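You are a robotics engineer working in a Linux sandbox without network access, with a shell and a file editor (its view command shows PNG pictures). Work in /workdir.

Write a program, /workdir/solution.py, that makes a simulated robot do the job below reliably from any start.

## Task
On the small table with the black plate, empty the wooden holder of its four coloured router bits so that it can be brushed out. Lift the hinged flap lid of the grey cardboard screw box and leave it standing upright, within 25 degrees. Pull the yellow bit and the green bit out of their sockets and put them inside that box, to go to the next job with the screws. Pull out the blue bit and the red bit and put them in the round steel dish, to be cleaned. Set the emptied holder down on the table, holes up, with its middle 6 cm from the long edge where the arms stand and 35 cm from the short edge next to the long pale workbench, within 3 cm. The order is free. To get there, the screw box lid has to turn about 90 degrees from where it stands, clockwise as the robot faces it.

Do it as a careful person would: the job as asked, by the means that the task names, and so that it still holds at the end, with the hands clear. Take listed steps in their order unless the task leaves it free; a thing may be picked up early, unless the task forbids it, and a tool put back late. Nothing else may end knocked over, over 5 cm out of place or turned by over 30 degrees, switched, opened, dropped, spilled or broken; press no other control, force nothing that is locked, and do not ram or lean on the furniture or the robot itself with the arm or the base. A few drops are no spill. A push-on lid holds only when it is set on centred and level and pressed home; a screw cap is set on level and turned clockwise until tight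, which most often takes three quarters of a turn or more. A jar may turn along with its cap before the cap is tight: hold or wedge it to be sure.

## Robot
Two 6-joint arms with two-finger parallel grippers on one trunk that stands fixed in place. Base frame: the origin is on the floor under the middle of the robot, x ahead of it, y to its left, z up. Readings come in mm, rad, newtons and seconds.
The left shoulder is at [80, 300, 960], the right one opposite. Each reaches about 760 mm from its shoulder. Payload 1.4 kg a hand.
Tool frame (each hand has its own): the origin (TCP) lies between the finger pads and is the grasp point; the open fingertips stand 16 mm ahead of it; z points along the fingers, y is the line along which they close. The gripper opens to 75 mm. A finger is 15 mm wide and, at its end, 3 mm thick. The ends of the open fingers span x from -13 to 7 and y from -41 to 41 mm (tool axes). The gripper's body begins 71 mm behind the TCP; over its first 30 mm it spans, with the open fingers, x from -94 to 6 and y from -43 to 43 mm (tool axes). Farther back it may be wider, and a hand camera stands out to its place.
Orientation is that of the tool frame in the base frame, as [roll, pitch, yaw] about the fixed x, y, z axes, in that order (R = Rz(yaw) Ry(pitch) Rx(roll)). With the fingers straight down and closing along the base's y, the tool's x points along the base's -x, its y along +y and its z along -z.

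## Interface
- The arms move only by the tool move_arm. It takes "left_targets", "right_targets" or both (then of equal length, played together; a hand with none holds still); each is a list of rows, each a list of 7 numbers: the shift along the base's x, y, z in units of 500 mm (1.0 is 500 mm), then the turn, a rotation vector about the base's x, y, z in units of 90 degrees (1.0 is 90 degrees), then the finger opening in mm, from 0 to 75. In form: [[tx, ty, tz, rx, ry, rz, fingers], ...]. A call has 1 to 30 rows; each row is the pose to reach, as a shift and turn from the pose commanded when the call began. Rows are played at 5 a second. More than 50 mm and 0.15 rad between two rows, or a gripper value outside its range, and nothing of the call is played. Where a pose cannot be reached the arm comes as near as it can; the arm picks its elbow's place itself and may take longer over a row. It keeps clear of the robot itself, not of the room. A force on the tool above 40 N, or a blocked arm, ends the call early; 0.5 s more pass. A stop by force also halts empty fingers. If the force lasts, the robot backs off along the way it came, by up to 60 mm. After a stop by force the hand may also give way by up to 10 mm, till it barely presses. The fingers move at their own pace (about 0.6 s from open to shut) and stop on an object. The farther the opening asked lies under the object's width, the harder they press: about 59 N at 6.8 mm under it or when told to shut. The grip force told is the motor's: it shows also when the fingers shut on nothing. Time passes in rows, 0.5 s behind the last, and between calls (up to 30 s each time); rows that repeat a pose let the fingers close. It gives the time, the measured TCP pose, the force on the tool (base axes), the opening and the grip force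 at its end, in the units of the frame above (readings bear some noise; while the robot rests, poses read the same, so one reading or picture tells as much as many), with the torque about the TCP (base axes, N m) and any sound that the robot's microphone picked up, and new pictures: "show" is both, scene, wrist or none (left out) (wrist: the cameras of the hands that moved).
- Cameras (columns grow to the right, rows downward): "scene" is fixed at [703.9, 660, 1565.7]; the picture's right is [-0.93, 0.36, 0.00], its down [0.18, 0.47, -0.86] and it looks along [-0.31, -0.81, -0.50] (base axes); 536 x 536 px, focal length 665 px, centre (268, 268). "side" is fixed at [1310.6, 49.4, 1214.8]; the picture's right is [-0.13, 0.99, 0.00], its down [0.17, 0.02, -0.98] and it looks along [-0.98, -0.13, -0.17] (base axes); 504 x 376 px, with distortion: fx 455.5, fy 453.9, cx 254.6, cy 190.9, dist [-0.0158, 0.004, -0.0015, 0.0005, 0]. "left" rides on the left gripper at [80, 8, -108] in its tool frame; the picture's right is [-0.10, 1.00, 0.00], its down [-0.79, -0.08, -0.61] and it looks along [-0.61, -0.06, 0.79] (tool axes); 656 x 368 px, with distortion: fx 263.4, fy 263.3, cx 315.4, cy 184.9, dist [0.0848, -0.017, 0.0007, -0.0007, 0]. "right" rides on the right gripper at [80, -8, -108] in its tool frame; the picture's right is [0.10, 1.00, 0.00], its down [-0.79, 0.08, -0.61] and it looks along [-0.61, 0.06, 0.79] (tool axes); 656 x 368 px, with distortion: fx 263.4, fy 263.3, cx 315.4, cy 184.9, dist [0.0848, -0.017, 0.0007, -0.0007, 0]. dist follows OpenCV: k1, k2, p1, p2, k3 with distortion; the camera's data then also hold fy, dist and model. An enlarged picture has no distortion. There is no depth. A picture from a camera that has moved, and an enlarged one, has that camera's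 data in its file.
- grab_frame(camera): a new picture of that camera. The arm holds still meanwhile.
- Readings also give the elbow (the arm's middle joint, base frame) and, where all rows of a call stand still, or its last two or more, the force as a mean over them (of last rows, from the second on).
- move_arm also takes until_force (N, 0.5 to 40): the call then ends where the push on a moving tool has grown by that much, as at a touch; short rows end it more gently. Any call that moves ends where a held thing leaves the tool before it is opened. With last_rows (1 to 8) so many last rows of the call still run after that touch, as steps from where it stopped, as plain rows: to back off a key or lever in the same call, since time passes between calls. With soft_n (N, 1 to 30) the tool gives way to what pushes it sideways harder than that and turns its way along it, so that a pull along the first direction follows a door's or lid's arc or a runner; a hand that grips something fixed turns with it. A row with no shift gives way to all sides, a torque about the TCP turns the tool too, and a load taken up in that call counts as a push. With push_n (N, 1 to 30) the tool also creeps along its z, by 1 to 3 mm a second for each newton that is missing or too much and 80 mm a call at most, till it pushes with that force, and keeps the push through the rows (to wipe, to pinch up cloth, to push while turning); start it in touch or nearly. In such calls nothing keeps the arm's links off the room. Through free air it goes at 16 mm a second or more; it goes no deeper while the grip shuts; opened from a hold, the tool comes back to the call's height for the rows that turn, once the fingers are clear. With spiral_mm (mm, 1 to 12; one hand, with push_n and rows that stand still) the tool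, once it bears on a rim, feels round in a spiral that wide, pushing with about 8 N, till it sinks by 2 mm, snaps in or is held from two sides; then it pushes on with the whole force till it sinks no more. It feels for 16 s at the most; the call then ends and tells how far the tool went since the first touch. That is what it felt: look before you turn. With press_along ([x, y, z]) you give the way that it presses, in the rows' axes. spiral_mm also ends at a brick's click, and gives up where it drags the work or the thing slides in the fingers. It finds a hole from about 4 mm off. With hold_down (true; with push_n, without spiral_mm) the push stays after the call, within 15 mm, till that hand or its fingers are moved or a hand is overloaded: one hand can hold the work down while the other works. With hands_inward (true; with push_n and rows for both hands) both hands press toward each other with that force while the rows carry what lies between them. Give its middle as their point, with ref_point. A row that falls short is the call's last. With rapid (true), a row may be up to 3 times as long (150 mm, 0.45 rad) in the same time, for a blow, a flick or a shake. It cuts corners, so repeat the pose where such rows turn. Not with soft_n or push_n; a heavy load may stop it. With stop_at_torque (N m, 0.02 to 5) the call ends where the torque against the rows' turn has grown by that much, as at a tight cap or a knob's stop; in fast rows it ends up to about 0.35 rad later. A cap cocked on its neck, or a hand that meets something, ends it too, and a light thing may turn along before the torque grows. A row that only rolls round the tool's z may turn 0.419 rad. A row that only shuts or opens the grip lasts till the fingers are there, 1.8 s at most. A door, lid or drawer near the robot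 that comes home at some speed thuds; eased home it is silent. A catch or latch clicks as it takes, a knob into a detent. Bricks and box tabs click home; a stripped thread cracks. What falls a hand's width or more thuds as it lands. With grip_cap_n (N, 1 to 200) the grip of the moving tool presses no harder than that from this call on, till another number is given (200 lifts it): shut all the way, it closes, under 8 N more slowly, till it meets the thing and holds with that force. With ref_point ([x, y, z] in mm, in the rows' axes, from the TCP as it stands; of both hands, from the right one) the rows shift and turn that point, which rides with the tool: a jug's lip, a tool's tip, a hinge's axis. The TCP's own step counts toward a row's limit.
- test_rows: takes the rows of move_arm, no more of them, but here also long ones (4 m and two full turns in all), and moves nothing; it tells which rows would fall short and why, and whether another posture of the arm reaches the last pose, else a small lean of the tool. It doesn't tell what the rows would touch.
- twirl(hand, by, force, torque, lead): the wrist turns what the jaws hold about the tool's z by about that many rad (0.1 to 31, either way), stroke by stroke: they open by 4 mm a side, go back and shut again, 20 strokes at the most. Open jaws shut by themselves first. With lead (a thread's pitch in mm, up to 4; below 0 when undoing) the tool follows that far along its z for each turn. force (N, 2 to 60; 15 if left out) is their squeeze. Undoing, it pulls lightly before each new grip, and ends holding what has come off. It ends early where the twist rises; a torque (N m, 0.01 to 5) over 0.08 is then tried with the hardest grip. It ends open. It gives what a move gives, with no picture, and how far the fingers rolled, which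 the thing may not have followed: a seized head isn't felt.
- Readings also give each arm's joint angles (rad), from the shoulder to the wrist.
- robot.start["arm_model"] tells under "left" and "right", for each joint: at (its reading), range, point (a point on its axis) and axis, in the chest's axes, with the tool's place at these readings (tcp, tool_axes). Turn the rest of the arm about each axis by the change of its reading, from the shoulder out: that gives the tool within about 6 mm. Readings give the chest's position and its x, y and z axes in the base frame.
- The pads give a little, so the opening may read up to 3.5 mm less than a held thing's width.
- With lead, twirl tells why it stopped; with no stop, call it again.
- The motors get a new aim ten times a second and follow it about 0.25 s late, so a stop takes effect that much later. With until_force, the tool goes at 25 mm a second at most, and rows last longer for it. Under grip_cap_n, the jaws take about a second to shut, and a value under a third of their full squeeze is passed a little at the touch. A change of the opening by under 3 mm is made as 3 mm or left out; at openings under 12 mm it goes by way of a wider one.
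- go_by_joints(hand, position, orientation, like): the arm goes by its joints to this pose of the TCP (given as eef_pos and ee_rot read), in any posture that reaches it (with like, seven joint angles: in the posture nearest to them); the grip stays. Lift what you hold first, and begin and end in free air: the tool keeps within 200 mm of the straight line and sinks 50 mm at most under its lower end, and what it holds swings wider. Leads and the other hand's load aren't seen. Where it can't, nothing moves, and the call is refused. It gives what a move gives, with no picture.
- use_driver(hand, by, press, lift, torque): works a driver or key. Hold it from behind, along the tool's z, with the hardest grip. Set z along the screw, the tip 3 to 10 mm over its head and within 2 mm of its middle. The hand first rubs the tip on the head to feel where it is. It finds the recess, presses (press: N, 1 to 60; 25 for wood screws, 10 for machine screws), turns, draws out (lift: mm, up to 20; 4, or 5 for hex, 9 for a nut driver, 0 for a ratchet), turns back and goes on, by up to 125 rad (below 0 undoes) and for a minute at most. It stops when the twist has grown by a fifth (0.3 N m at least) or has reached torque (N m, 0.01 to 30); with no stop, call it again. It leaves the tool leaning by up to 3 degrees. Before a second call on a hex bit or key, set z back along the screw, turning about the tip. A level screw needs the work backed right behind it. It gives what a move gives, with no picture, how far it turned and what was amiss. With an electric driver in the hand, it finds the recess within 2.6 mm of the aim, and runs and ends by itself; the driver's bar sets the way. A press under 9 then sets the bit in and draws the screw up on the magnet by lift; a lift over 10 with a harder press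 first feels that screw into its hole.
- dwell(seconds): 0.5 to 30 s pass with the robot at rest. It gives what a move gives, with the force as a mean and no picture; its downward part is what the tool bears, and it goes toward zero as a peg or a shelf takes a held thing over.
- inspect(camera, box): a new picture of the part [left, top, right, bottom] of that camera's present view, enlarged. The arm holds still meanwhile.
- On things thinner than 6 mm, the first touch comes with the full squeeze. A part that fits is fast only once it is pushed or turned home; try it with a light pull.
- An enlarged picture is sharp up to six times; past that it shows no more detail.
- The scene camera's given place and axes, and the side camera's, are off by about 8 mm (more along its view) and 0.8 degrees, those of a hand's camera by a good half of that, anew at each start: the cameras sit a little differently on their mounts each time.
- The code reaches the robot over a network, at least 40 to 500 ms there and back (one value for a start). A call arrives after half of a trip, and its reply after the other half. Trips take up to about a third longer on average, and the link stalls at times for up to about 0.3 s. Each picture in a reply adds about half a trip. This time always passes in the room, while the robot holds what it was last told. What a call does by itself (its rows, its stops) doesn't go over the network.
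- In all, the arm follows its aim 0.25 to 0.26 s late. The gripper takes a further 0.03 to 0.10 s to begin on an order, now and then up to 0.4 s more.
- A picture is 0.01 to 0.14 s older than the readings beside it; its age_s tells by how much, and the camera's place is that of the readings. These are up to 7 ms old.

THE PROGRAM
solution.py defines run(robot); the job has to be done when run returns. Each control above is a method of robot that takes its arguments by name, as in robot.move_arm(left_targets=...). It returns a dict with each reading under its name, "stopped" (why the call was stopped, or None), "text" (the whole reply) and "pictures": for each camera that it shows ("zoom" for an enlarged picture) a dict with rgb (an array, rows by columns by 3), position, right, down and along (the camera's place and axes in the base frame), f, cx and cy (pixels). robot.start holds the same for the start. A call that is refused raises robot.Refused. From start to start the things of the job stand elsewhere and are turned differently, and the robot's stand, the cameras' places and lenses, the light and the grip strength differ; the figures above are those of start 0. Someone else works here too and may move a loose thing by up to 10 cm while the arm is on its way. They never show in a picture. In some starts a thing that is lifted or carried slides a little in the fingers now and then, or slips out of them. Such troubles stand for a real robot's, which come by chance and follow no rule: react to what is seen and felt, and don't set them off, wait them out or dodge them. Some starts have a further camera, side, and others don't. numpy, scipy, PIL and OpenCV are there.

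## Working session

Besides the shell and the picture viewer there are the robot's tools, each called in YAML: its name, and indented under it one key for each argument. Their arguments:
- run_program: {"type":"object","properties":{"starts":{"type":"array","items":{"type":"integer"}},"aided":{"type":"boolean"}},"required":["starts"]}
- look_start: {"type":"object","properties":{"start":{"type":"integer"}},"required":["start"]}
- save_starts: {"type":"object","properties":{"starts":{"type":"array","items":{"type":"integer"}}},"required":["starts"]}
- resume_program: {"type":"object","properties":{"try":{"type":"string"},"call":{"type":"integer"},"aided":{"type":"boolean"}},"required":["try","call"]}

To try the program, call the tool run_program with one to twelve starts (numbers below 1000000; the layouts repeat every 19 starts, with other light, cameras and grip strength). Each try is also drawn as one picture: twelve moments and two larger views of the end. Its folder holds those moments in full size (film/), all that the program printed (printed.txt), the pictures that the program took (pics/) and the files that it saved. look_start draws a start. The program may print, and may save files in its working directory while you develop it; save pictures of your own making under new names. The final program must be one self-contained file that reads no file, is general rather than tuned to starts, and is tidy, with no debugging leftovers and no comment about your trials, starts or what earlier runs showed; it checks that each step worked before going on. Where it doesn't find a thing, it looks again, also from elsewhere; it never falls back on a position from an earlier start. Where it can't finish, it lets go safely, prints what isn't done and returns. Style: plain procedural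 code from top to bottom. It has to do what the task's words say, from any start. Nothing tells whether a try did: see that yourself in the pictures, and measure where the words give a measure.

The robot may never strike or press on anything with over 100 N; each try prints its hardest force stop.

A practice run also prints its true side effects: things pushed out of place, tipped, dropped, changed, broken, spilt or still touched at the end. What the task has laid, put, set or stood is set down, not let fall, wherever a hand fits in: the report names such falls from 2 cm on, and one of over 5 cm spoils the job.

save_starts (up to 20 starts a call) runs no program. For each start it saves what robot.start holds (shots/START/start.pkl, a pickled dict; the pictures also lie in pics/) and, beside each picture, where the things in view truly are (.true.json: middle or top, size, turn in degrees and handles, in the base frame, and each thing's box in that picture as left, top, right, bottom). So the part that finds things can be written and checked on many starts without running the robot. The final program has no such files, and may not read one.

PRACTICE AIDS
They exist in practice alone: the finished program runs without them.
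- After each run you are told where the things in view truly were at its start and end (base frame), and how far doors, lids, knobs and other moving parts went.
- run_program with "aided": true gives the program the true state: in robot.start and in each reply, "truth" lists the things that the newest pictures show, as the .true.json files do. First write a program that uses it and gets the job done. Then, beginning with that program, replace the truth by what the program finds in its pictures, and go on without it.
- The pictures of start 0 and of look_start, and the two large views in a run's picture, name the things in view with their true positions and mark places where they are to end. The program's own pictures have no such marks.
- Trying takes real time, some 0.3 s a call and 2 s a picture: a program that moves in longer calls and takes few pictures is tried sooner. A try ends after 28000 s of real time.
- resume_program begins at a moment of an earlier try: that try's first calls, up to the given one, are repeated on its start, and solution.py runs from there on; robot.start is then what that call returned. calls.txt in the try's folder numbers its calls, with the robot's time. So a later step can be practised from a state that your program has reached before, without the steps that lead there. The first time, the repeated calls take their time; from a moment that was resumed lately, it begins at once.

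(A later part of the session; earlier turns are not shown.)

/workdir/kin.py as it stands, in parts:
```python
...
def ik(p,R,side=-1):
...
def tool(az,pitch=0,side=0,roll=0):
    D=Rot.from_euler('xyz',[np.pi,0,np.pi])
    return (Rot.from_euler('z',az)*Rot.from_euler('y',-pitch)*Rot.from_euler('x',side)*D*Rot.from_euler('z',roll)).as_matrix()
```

View /workdir/pics/a.png

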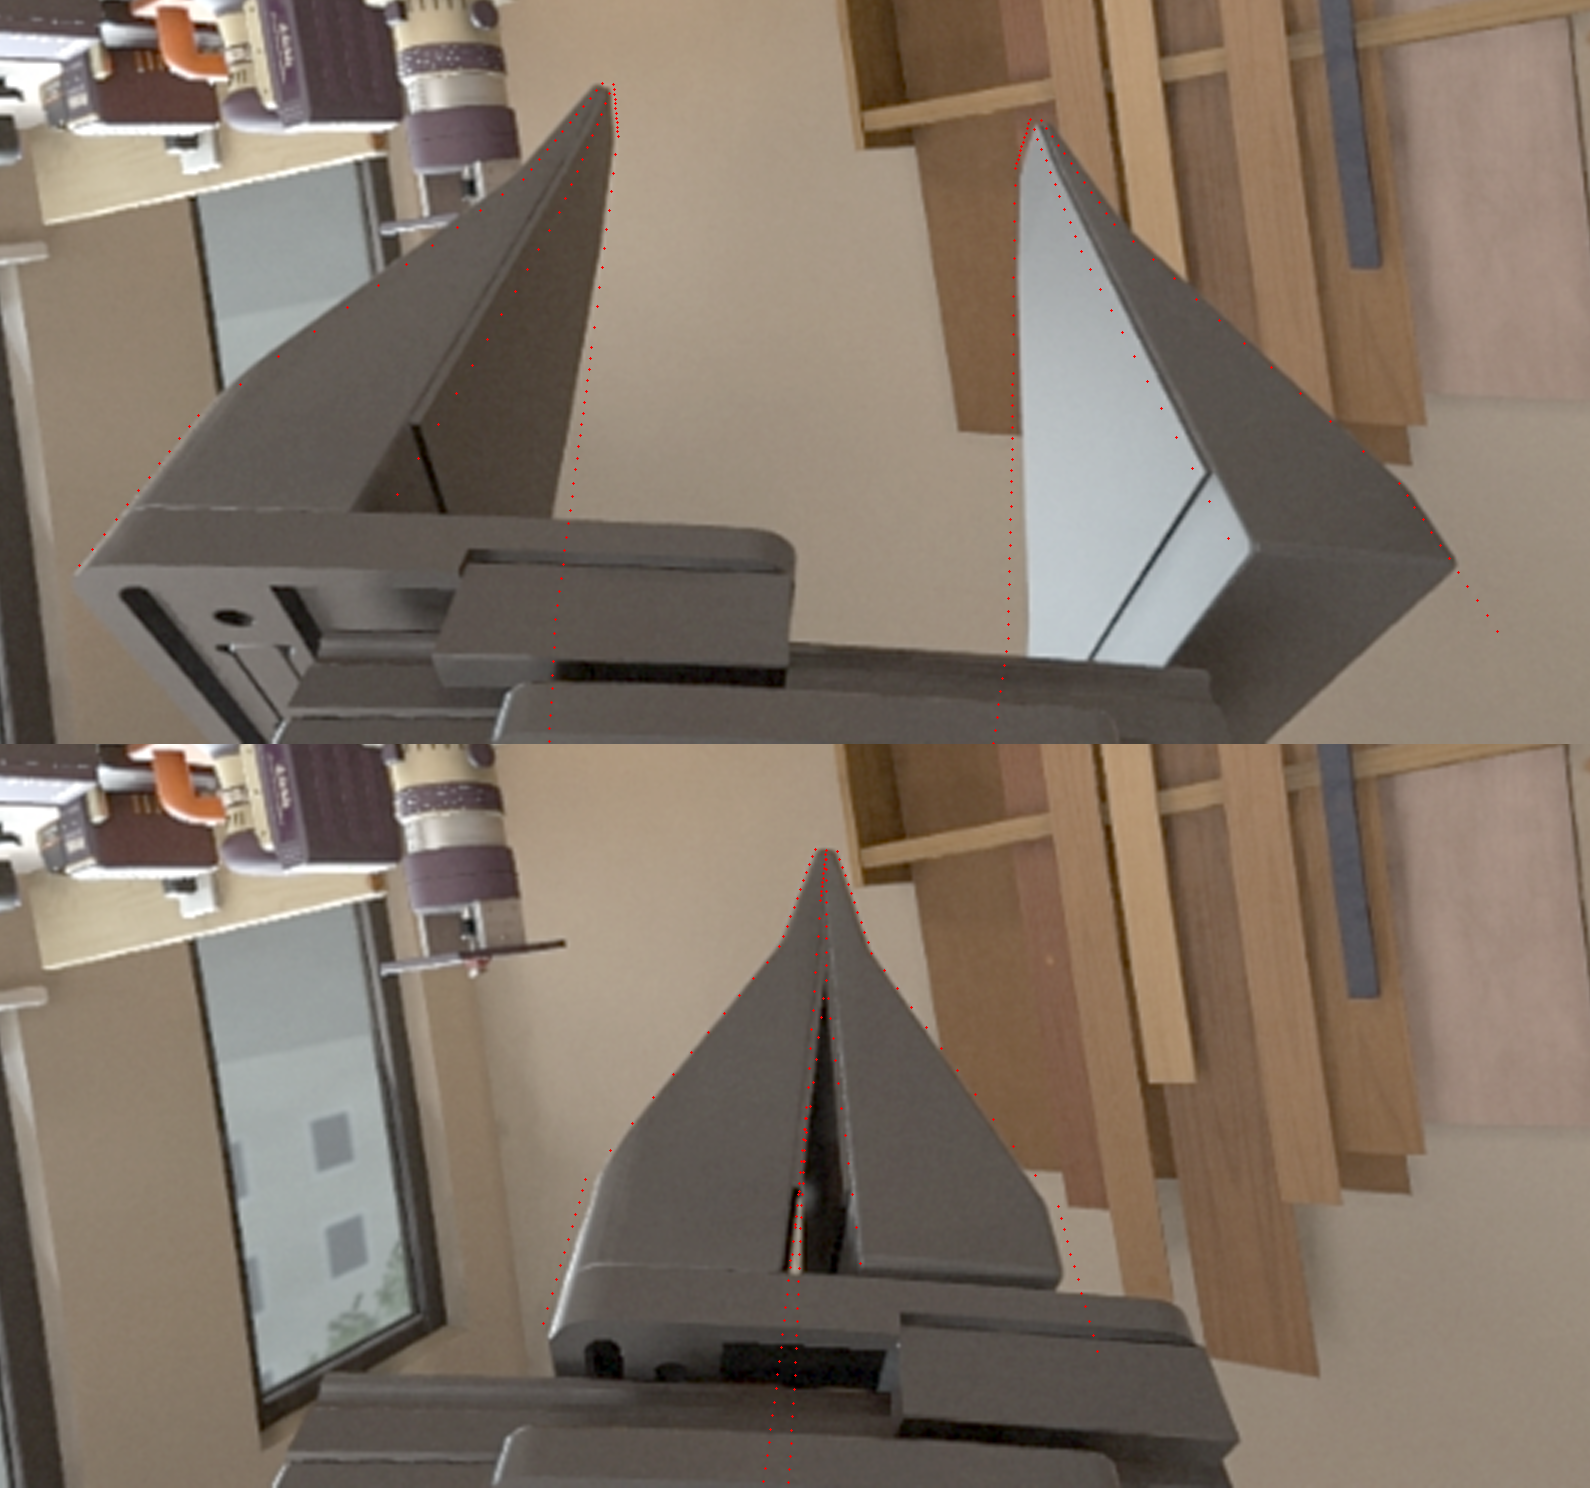

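```bash
mkdir -p /workdir/src; cd /workdir/src; cat > a_geom.py <<'E'
"""Empties the router bit holder into the screw box and the steel dish, then sets it aside.

Places are in mm in the table's frame: the origin is the corner of its top nearest to the arms
and to the pale workbench, x points away from the arms, y to the left and z up. Every picture
is matched to the known shapes of the table and the things on it, which tells where they are
and where the camera, and with it the hand, truly is.
"""
import itertools

import cv2
import numpy as np
from scipy.spatial import ConvexHull
from scipy.spatial.transform import Rotation

UP = np.array([0.0, 0.0, 1.0])
SIDE = {"right": -1, "left": 1}
JOINT_LOW = np.array([-2.583, -1.536, 0.035, -1.536, 0.035, -2.059])
JOINT_HIGH = np.array([3.019, 2.059, 3.054, 1.536, 3.107, 2.059])

TABLE = np.array([450.0, 700.0])
HOLDER_GOAL = np.array([60.0, 350.0])
LID_LENGTH, BOX_HEIGHT, SCREW_LEVEL = 98.0, 64.0, 24.0
SOCKET_FLOOR, HOLDER_HEIGHT = 6.0, 30.0
# A bit's head as (height over its foot, radius), its place along the holder and its goal.
BITS = {
    "red": {"head": [(40, 8), (65, 8)], "socket": 48, "goal": "dish"},
    "blue": {"head": [(40, 6), (58, 10.5)], "socket": 16, "goal": "dish"},
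    "green": {"head": [(40, 6.4), (72, 6.4)], "socket": -48, "goal": "box"},
    "yellow": {"head": [(40, 13.7), (52, 11.5), (57, 5)], "socket": -16, "goal": "box"},
}


class Trouble(Exception):
    """A step could not be done."""


# ---------------------------------------------------------------- frames and kinematics

def frame(place=(0, 0, 0), turn=(0, 0, 0)):
    """The 4 x 4 frames with these origins and rotation vectors."""
    place, turn = np.broadcast_arrays(np.asarray(place, float), np.asarray(turn, float))
    result = np.zeros(place.shape[:-1] + (4, 4))
    matrices = Rotation.from_rotvec(turn.reshape(-1, 3).copy()).as_matrix()
    result[..., :3, :3] = matrices.reshape(place.shape + (3,))
    result[..., :3, 3] = place
    result[..., 3, 3] = 1
    return result


def apply(pose, points):
    return np.asarray(points, float) @ np.swapaxes(pose[..., :3, :3], -1, -2) + (
        pose[..., None, :3, 3] if np.ndim(points) > 1 else pose[..., :3, 3])


def shifted(pose, shift):
    return frame(shift) @ pose


def placed(pose, point, target):
    """The pose, shifted so that its own point lies at the target."""
    return shifted(pose, target - apply(pose, point))


def turn_between(start, end):
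    change = end[..., :3, :3] @ np.swapaxes(start[..., :3, :3], -1, -2)
    return Rotation.from_matrix(change.reshape(-1, 3, 3)).as_rotvec().reshape(change.shape[:-1])


def blend(start, end, shares):
    """Poses on the straight way from start to end."""
    shares = np.asarray(shares, float)[:, None]
    poses = frame(turn=shares * turn_between(start, end)) @ start
    poses[:, :3, 3] = start[:3, 3] + shares * (end[:3, 3] - start[:3, 3])
    return poses


def unit(vectors):
    return vectors / np.maximum(np.linalg.norm(vectors, axis=-1, keepdims=True), 1e-9)


def level(angle):
    return np.stack([np.cos(angle), np.sin(angle), np.zeros_like(angle)], -1)


def grid(*axes):
    return np.array(list(itertools.product(*axes)), float)


def forward(hand, joints):
    """The tool's pose in the base frame, and the places of shoulder, elbow and wrist."""
    side, joints = SIDE[hand], np.asarray(joints, float)
    out, across = level(-side * joints[..., 0]), level(np.pi / 2 - side * joints[..., 0])
    upper, fore, wrist = np.moveaxis(np.cumsum(joints[..., 1:4], -1), -1, 0)[..., None]

    def link(angle):
        return np.sin(angle) * out + np.cos(angle) * UP

    shoulder = np.array([60, 300 * side, 960]) + 20 * out
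    elbow = shoulder + 264 * link(upper)
    knuckle = elbow + 245 * link(fore) + 60 * link(fore - np.pi / 2)
    swing, roll = side * (joints[..., 4:5] - np.pi / 2), -side * joints[..., 5:6]
    z = np.cos(swing) * link(wrist) + np.sin(swing) * across
    x = np.cos(roll) * link(wrist + np.pi / 2) + np.sin(roll) * np.cross(z, link(wrist + np.pi / 2))
    pose = frame(knuckle + 74 * link(wrist) + 44 * x + 166.3 * z)
    pose[..., :3, :3] = np.stack([x, np.cross(z, x), z], -1)
    return pose, (shoulder, elbow, knuckle)


def inverse(hand, pose):
    """The joint angles for a pose in the base frame, and the room left to the arm's limits."""
    side, x, z = SIDE[hand], pose[..., :3, 0], pose[..., :3, 2]
    wrist = pose[..., :3, 3] - 44 * x - 166.3 * z - np.array([60, 300 * side, 960])
    bearing = np.arctan2(wrist[..., 1], wrist[..., 0])
    out = level(bearing)
    pitch = np.arctan2((z * out).sum(-1), -z[..., 2])
    swing = np.arcsin(np.clip((z * level(bearing + np.pi / 2)).sum(-1), -1, 1))
    unrolled = -np.cos(pitch)[..., None] * out - np.sin(pitch)[..., None] * UP
    roll = np.arctan2((x * np.cross(z, unrolled)).sum(-1), (x * unrolled).sum(-1))
    ahead = np.hypot(wrist[..., 0], wrist[..., 1]) - 74 * np.sin(pitch) - 20
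    above = wrist[..., 2] + 74 * np.cos(pitch)
    span, upper, fore = np.hypot(ahead, above), 264, np.hypot(245, 60)
    bend = np.arccos(np.clip((span ** 2 - upper ** 2 - fore ** 2) / (2 * upper * fore), -1, 1))
    lift = np.arctan2(ahead, above) - np.arctan2(fore * np.sin(bend), upper + fore * np.cos(bend))
    elbow = bend + np.arctan2(60, 245)
    joints = np.stack([-side * bearing, lift, elbow, np.pi - pitch - lift - elbow,
                       np.pi / 2 + side * swing, -side * roll], -1)
    room = np.minimum(joints - JOINT_LOW, JOINT_HIGH - joints).min(-1)
    return joints, np.minimum(room, (upper + fore - span) / 100)


def attitude(bearing, pitch, swing=0.0, roll=0.0):
    """The tool pointing down, pitched out towards a bearing, swung to the left and rolled."""
    axis = np.eye(3)
    turns = [np.multiply.outer(angle, axis[index]) for angle, index in
             ((bearing, 2), (np.pi - np.asarray(pitch), 1), (-np.asarray(swing), 0), (roll, 2))]
    return frame(turn=turns[0]) @ frame(turn=turns[1]) @ frame(turn=turns[2]) @ frame(turn=turns[3])
E
cat > b_shapes.py <<'E'


# ---------------------------------------------------------------- shapes

def solid(corners):
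    """A convex solid: its corners and the planes that bound it."""
    hull = ConvexHull(np.asarray(corners, float))
    return hull.points[hull.vertices], np.unique(hull.equations.round(4), axis=0)


def block(xs, ys, zs):
    return solid(grid(xs, ys, zs))


def moved(pose, solids):
    return [(apply(pose, corners), planes @ np.linalg.inv(pose)) for corners, planes in solids]


def ring(radius, height, middle=(0, 0), count=12):
    """The corners of a closed ring; the last is the first again."""
    return radius * level(np.linspace(0, 2 * np.pi, count + 1)) + np.array([*middle, height])


def lathe(profile):
    return solid(np.concatenate([ring(radius, height)[1:] for height, radius in profile]))


def rectangle(xs, ys, z):
    return [(xs[i], ys[j], z) for i, j in ((0, 0), (1, 0), (1, 1), (0, 1), (0, 0))]


def strokes(lines, spacing):
    """Points along polylines, each with the line's direction, as rows of six numbers."""
    rows = []
    for line in lines:
        line = np.asarray(line, float)
        for start, end in zip(line, line[1:]):
            count = max(1, round(np.linalg.norm(end - start) / spacing))
            points = start + (np.arange(count)[:, None] + 0.5) / count * (end - start)
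            rows.append(np.hstack([points, np.tile(unit(end - start), (count, 1))]))
    return np.concatenate(rows)


def circle(radius, height, middle=(0, 0), count=12):
    angles = np.linspace(0, 2 * np.pi, count, endpoint=False)
    return np.hstack([radius * level(angles) + [*middle, height], level(angles + np.pi / 2)])


def shape(edges, solids, patches, profiles=()):
    """What is known of a rigid part: edges, solids, coloured spots and turned profiles."""
    return {"edges": np.concatenate(edges), "solids": solids, "profiles": profiles,
            "patches": {colour: np.asarray(spots, float) for colour, spots in patches.items()}}


def table_shape():
    tracks = [[(450, y - 15, 0), (85, y - 15, 0), (85, y + 15, 0), (450, y + 15, 0)]
              for y in (130, 570)]
    edges = [strokes([rectangle((0, TABLE[0]), (0, TABLE[1]), 0)], 14), strokes(tracks, 24),
             strokes([rectangle((112, 368), (190, 510), 0)], 8)]
    black = grid((140, 190, 290, 340), np.linspace(205, 495, 7), [0])
    pale = np.concatenate([grid((25, 95, 385, 425), np.linspace(170, 530, 6), [0]),
                           grid(np.linspace(40, 400, 6), (30, 172, 528, 670), [0])])
    return shape(edges, [], {"black": black, "pale": pale})


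def box_shape():
    """The box has its open front towards +x and its hinge along the top of its -x end."""
    flank = [(-57.5, 0), (57.5, 0), (57.5, 33), (41, BOX_HEIGHT), (-57.5, BOX_HEIGHT), (-57.5, 0)]
    lines = [[(x, y, z) for x, z in flank] for y in (-40.5, 40.5)]
    lines += [[(x, -40.5, z), (x, 40.5, z)] for x, z in flank[:3] + flank[4:5]]
    lines += [[(-56, y, z), (39, y, z)] for y in (-40.6, 40.6) for z in (13.3, 18)]
    solids = [solid([(x, y * side, z) for x, z in flank for y in (39, 40.5)]) for side in (-1, 1)]
    solids += [block((-57.5, -56), (-40, 40), (0, BOX_HEIGHT)), block((56, 57.5), (-40, 40), (0, 33)),
               block((-57, 57), (-40, 40), (0, SCREW_LEVEL))]
    grey = np.concatenate([grid((-45, -10, 25), (-40.7, 40.7), (7, 56)),
                           grid([-57.7], (-20, 20), (10, 54))])
    screws = grid((-35, -5, 20, 45), (-24, 0, 24), [SCREW_LEVEL + 1])
    return shape([strokes(lines, 6)], solids, {"grey": grey, "black": screws})


def lid_shape():
    """The lid runs from its hinge along +x, printed side up."""
    rim = [(0, -40), (94.5, -40), (98, -20), (98, -12), (93.5, -7), (92, 0), (93.5, 7), (98, 12),
           (98, 40), (0, 40)]
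    badge = [(3.5, -20), (9.5, -28), (21, -28), (27, -20), (21, -12.3), (9.5, -12.3), (3.5, -20)]
    lines = [[(x, y, 1) for x, y in rim], [(x, y, 1.3) for x, y in badge]]
    lines += [rectangle((42, 72), (-21, 21), z) for z in (-0.3, 1.3)]
    lines += [[(x, -10, 1.3), (x, 15, 1.3)] for x in (18, 21.5)]
    blue = [(7, -20, 1.3), (15, -26, 1.3), (15, -14, 1.3), (24, -20, 1.3), (20, -4, 1.3), (20, 8, 1.3)]
    grey = grid((34, 57, 86), (-31, 31), (-0.3, 1.3))
    return shape([strokes(lines, 5)], [block((0, LID_LENGTH), (-40, 40), (0, 1))],
                 {"blue": blue, "grey": grey})


def holder_shape():
    """The holder lies along its y."""
    lines = [rectangle((-22, 22), (-70, 70), z) for z in (0, HOLDER_HEIGHT)]
    lines += [[(x, y, 0), (x, y, HOLDER_HEIGHT)] for x in (-22, 22) for y in (-70, 70)]
    holes = [circle(7.5, HOLDER_HEIGHT + 0.2, (0, bit["socket"]), 8) for bit in BITS.values()]
    along = np.linspace(-64, 64, 5)
    wood = np.concatenate([grid((-15, 15), along, [HOLDER_HEIGHT + 0.3]),
                           grid((-22.3, 22.3), along, [15]), grid((-11, 11), (-70.3, 70.3), [15])])
    return shape([strokes(lines, 6)] + holes, [block((-22, 22), (-70, 70), (0, HOLDER_HEIGHT))],
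                 {"wood": wood})


def dish_shape():
    foot, brim = ring(47, 0), ring(71, 41)
    walls = [solid([corner * scale for corner in (foot[i], foot[i + 1], brim[i], brim[i + 1])
                    for scale in (np.ones(3), np.array([0.98, 0.98, 1]))]) for i in range(12)]
    return shape([circle(70, 41.5, count=72)], walls, {}, [[(4, 49), (41, 70)]])


def bit_shape(colour):
    """A bit stands along its z."""
    head = BITS[colour]["head"]
    shank = [(0, 6), (head[0][0], 6)]
    heights = np.linspace(head[0][0] + 4, head[-1][0] - 4, 3)
    spots = np.concatenate([ring(np.interp(z, *zip(*head)) + 0.3, z, count=6)[1:] for z in heights])
    edges = [circle(radius + 0.2, height) for height, radius in (head[0], head[-1])]
    return shape(edges, [lathe(shank), lathe(head)], {colour: spots}, [shank, head])


SHAPES = {"table": table_shape(), "box": box_shape(), "lid": lid_shape(), "holder": holder_shape(),
          "dish": dish_shape(), **{colour: bit_shape(colour) for colour in BITS}}
# A finger's plate as (z, x of its slanting edge, thickness) in the tool's frame.
FINGER = np.array([(16, -4.5, 2), (-13, -29.5, 7), (-27, -45, 13), (-42, -65, 20), (-54, -94, 25.5),
                   (-70, -94, 25.5)])


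def hand_solids(gap):
    solids = [block((-94, 8), (-44, 44), (-92, -62)), block((-80, -14), (-30, 30), (-200, -92)),
              block((-15, 100), (-20, 20), (-135, -110))]
    for side, (near, far) in itertools.product((-1, 1), zip(FINGER, FINGER[1:])):
        solids.append(solid([(x, side * (gap / 2 + y), z) for z, slant, thick in (near, far)
                             for x in (slant, 6.5) for y in (0, thick)]))
    return solids


def hand_balls(gap):
    """Balls (x, y, z, radius) that cover the hand and its camera, in the tool's frame."""
    balls = []
    for z in (16, 12, 8, 4, -1, -7, -13, -20, -27, -35, -43, -54, -66):
        slant, thick = (np.interp(-z, -FINGER[:, 0], FINGER[:, column]) for column in (1, 2))
        for x in np.linspace(slant, 6.5, int((6.5 - slant) / (6 + (16 - z) / 12)) + 2):
            layers = [(thick / 2, thick / 2)] if thick < 5 else [(0, 0), (thick, 0)]
            balls += [(x, side * (gap / 2 + y), z, radius) for side in (-1, 1) for y, radius in layers]
    balls += [(x, y, -78, 13) for x in np.linspace(-83, -5, 6) for y in np.linspace(-32, 32, 5)]
    balls += [(-44, 0, z, 34) for z in (-110, -140, -170)] + [(-84, 0, -100, 20), (86, 0, -120, 24)]
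    balls += [(x, 0, -123, 14) for x in range(-5, 75, 13)]
    return np.array(balls, float)


def bit_balls(colour):
    head = BITS[colour]["head"]
    rims = [(0, 6), (14, 6), (28, 6)] + head + [tuple(np.mean(head[:2], 0))]
    points = np.concatenate([ring(radius, height, count=8)[1:] for height, radius in rims])
    return np.hstack([points, np.zeros((len(points), 1))])


def parts(world, name, place=None):
    """The rigid parts of a thing as (shape's name, pose); a place is x, y, heading and more."""
    if name == "table":
        return [("table", np.eye(4))]
    place = world["places"][name] if place is None else place
    pose = frame([place[0], place[1], 0], place[2] * UP)
    if name == "box":
        return [("box", pose), ("lid", pose @ frame([-57.5, 0, BOX_HEIGHT], [0, -place[3], 0]))]
    if name == "holder":
        return [("holder", pose)] + [(colour, pose @ frame([0, BITS[colour]["socket"], SOCKET_FLOOR]))
                                     for colour in world["socketed"]]
    if name in BITS:
        height, radius = max(BITS[name]["head"], key=lambda rim: rim[1])
        tilt = np.pi / 2 - np.arctan((radius - 6) / height)
        return [(name, pose @ frame([0, 0, place[3]], [0, tilt, 0]) @ frame([6, 0, 0]) @ frame(
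            [-12, 0, -35]) @ frame([0, 0, 35]) @ frame([-35 * np.cos(tilt), 0, -35]))]
    return [(name, pose)]


def obstacles(world, without=()):
    """The solids of all things whose places are known, but for the parts named."""
    return [body for name in world["places"] for part, pose in parts(world, name)
            if part not in without for body in moved(pose, SHAPES[part]["solids"])]


def clearance(poses, balls, solids, enough=25.0):
    """For each pose, the least distance from the balls to the table and the solids."""
    points = apply(poses, balls[:, :3]).astype(np.float32)
    x, y, z = np.moveaxis(points, -1, 0).copy()
    radii = np.broadcast_to(balls[:, 3].astype(np.float32), x.shape)
    gaps, reach = np.minimum(z - radii, enough), radii + enough
    for corners, planes in solids:
        low, high = corners.min(0), corners.max(0)
        near = ((z - reach < high[2]) & (np.abs(x - (low[0] + high[0]) / 2) - reach < (high[0] - low[0]) / 2)
                & (np.abs(y - (low[1] + high[1]) / 2) - reach < (high[1] - low[1]) / 2))
        if near.any():
            inside = (planes[:, :3] @ points[near].T + planes[:, 3:]).max(0)
            beyond = np.linalg.norm(np.maximum(np.maximum(low - points[near], points[near] - high), 0), axis=1)
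            gaps[near] = np.minimum(gaps[near], np.where(inside > 0, np.maximum(inside, beyond), inside) - radii[near])
    return gaps.min(-1)


def hidden(points, eye, solids):
    """Which points a solid hides from the eye."""
    rays = unit(eye - points)
    starts, lengths = points + rays, np.linalg.norm(eye - points, axis=1)
    result = np.zeros(len(points), bool)
    for _, planes in solids:
        height, slope = planes[:, :3] @ starts.T + planes[:, 3:], planes[:, :3] @ rays.T
        crossing = -height / np.where(np.abs(slope) < 1e-9, 1e-9, slope)
        enter = np.where(slope < 0, crossing, 0).max(0).clip(0)
        leave = np.minimum(np.where(slope < 0, np.inf, crossing).min(0), lengths - 25)
        result |= leave > enter + 0.3
    return result
E
cd ..; cat > t_kin.py <<'E'
exec(open('src/a_geom.py').read()+open('src/b_shapes.py').read())
import kin
T=attitude(0.3,0.5,0.2,0.7);print(np.abs(T[:3,:3]-kin.tool(0.3,0.5,0.2,0.7)).max())
T=shifted(T,[500,-100,950])
for h in SIDE:
    q,m=inverse(h,T);print(q,m,kin.ik(T[:3,3],T[:3,:3],SIDE[h]),np.abs(forward(h,q)[0]-T).max())
print(attitude(0.1,np.ones(5),np.zeros(5),np.ones(5)).shape,len(hand_balls(20)),{k:len(v['edges']) for k,v in SHAPES.items()})
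E
python3 t_kin.py
```

```text
4.440892098500626e-16
[0.30050547 0.5010772  1.39874164 0.74168395 1.37103868 0.70045259] 0.7943160547928911 (array([0.30050547, 0.5010772 , 1.39874164, 0.74168395, 1.37103868,
       0.70045259]), np.float64(0.7943160547928911)) 2.2737367544323206e-13
[0.85027906 1.22555677 0.24017101 1.66370973 2.10602331 0.49817429] -1.2857460470445403 (array([0.85027906, 1.22555677, 0.24017101, 1.66370973, 2.10602331,
       0.49817429]), np.float64(-1.2857460470445403)) 90.91818123953442
(5, 4, 4) 320 {'table': 370, 'box': 236, 'lid': 133, 'holder': 172, 'dish': 72, 'red': 24, 'blue': 24, 'green': 24, 'yellow': 24}
```

save_starts:
  starts: [19,20,21,22,23,24,25,26,27,28,29,30,31,32,33,34,35,36,37]

```text
shots/19: start.pkl, pics/000_scene.true.json, pics/000_right.true.json, pics/000_left.true.json, pics/000_side.true.json
shots/20: start.pkl, pics/000_scene.true.json, pics/000_right.true.json, pics/000_left.true.json, pics/000_side.true.json
shots/21: start.pkl, pics/000_scene.true.json, pics/000_right.true.json, pics/000_left.true.json, pics/000_side.true.json
shots/22: start.pkl, pics/000_scene.true.json, pics/000_right.true.json, pics/000_left.true.json, pics/000_side.true.json
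shots/23: start.pkl, pics/000_scene.true.json, pics/000_right.true.json, pics/000_left.true.json, pics/000_side.true.json
shots/24: start.pkl, pics/000_scene.true.json, pics/000_right.true.json, pics/000_left.true.json, pics/000_side.true.json
shots/25: start.pkl, pics/000_scene.true.json, pics/000_right.true.json, pics/000_left.true.json, pics/000_side.true.json
shots/26: start.pkl, pics/000_scene.true.json, pics/000_right.true.json, pics/000_left.true.json, pics/000_side.true.json
shots/27: start.pkl, pics/000_scene.true.json, pics/000_right.true.json, pics/000_left.true.json, pics/000_side.true.json
shots/28: start.pkl, pics/000_scene.true.json, pics/000_right.true.json, pics/000_left.true.json, pics/000_side.true.json
shots/29: start.pkl, pics/000_scene.true.json, pics/000_right.true.json, pics/000_left.true.json, pics/000_side.true.json
shots/30: start.pkl, pics/000_scene.true.json, pics/000_right.true.json, pics/000_left.true.json, pics/000_side.true.json
shots/31: start.pkl, pics/000_scene.true.json, pics/000_right.true.json, pics/000_left.true.json, pics/000_side.true.json
shots/32: start.pkl, pics/000_scene.true.json, pics/000_right.true.json, pics/000_left.true.json, pics/000_side.true.json
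shots/33: start.pkl, pics/000_scene.true.json, pics/000_right.true.json, pics/000_left.true.json, pics/000_side.true.json
shots/34: start.pkl, pics/000_scene.true.json, pics/000_right.true.json, pics/000_left.true.json, pics/000_side.true.json
shots/35: start.pkl, pics/000_scene.true.json, pics/000_right.true.json, pics/000_left.true.json, pics/000_side.true.json
shots/36: start.pkl, pics/000_scene.true.json, pics/000_right.true.json, pics/000_left.true.json, pics/000_side.true.json
shots/37: start.pkl, pics/000_scene.true.json, pics/000_right.true.json, pics/000_left.true.json, pics/000_side.true.json
```

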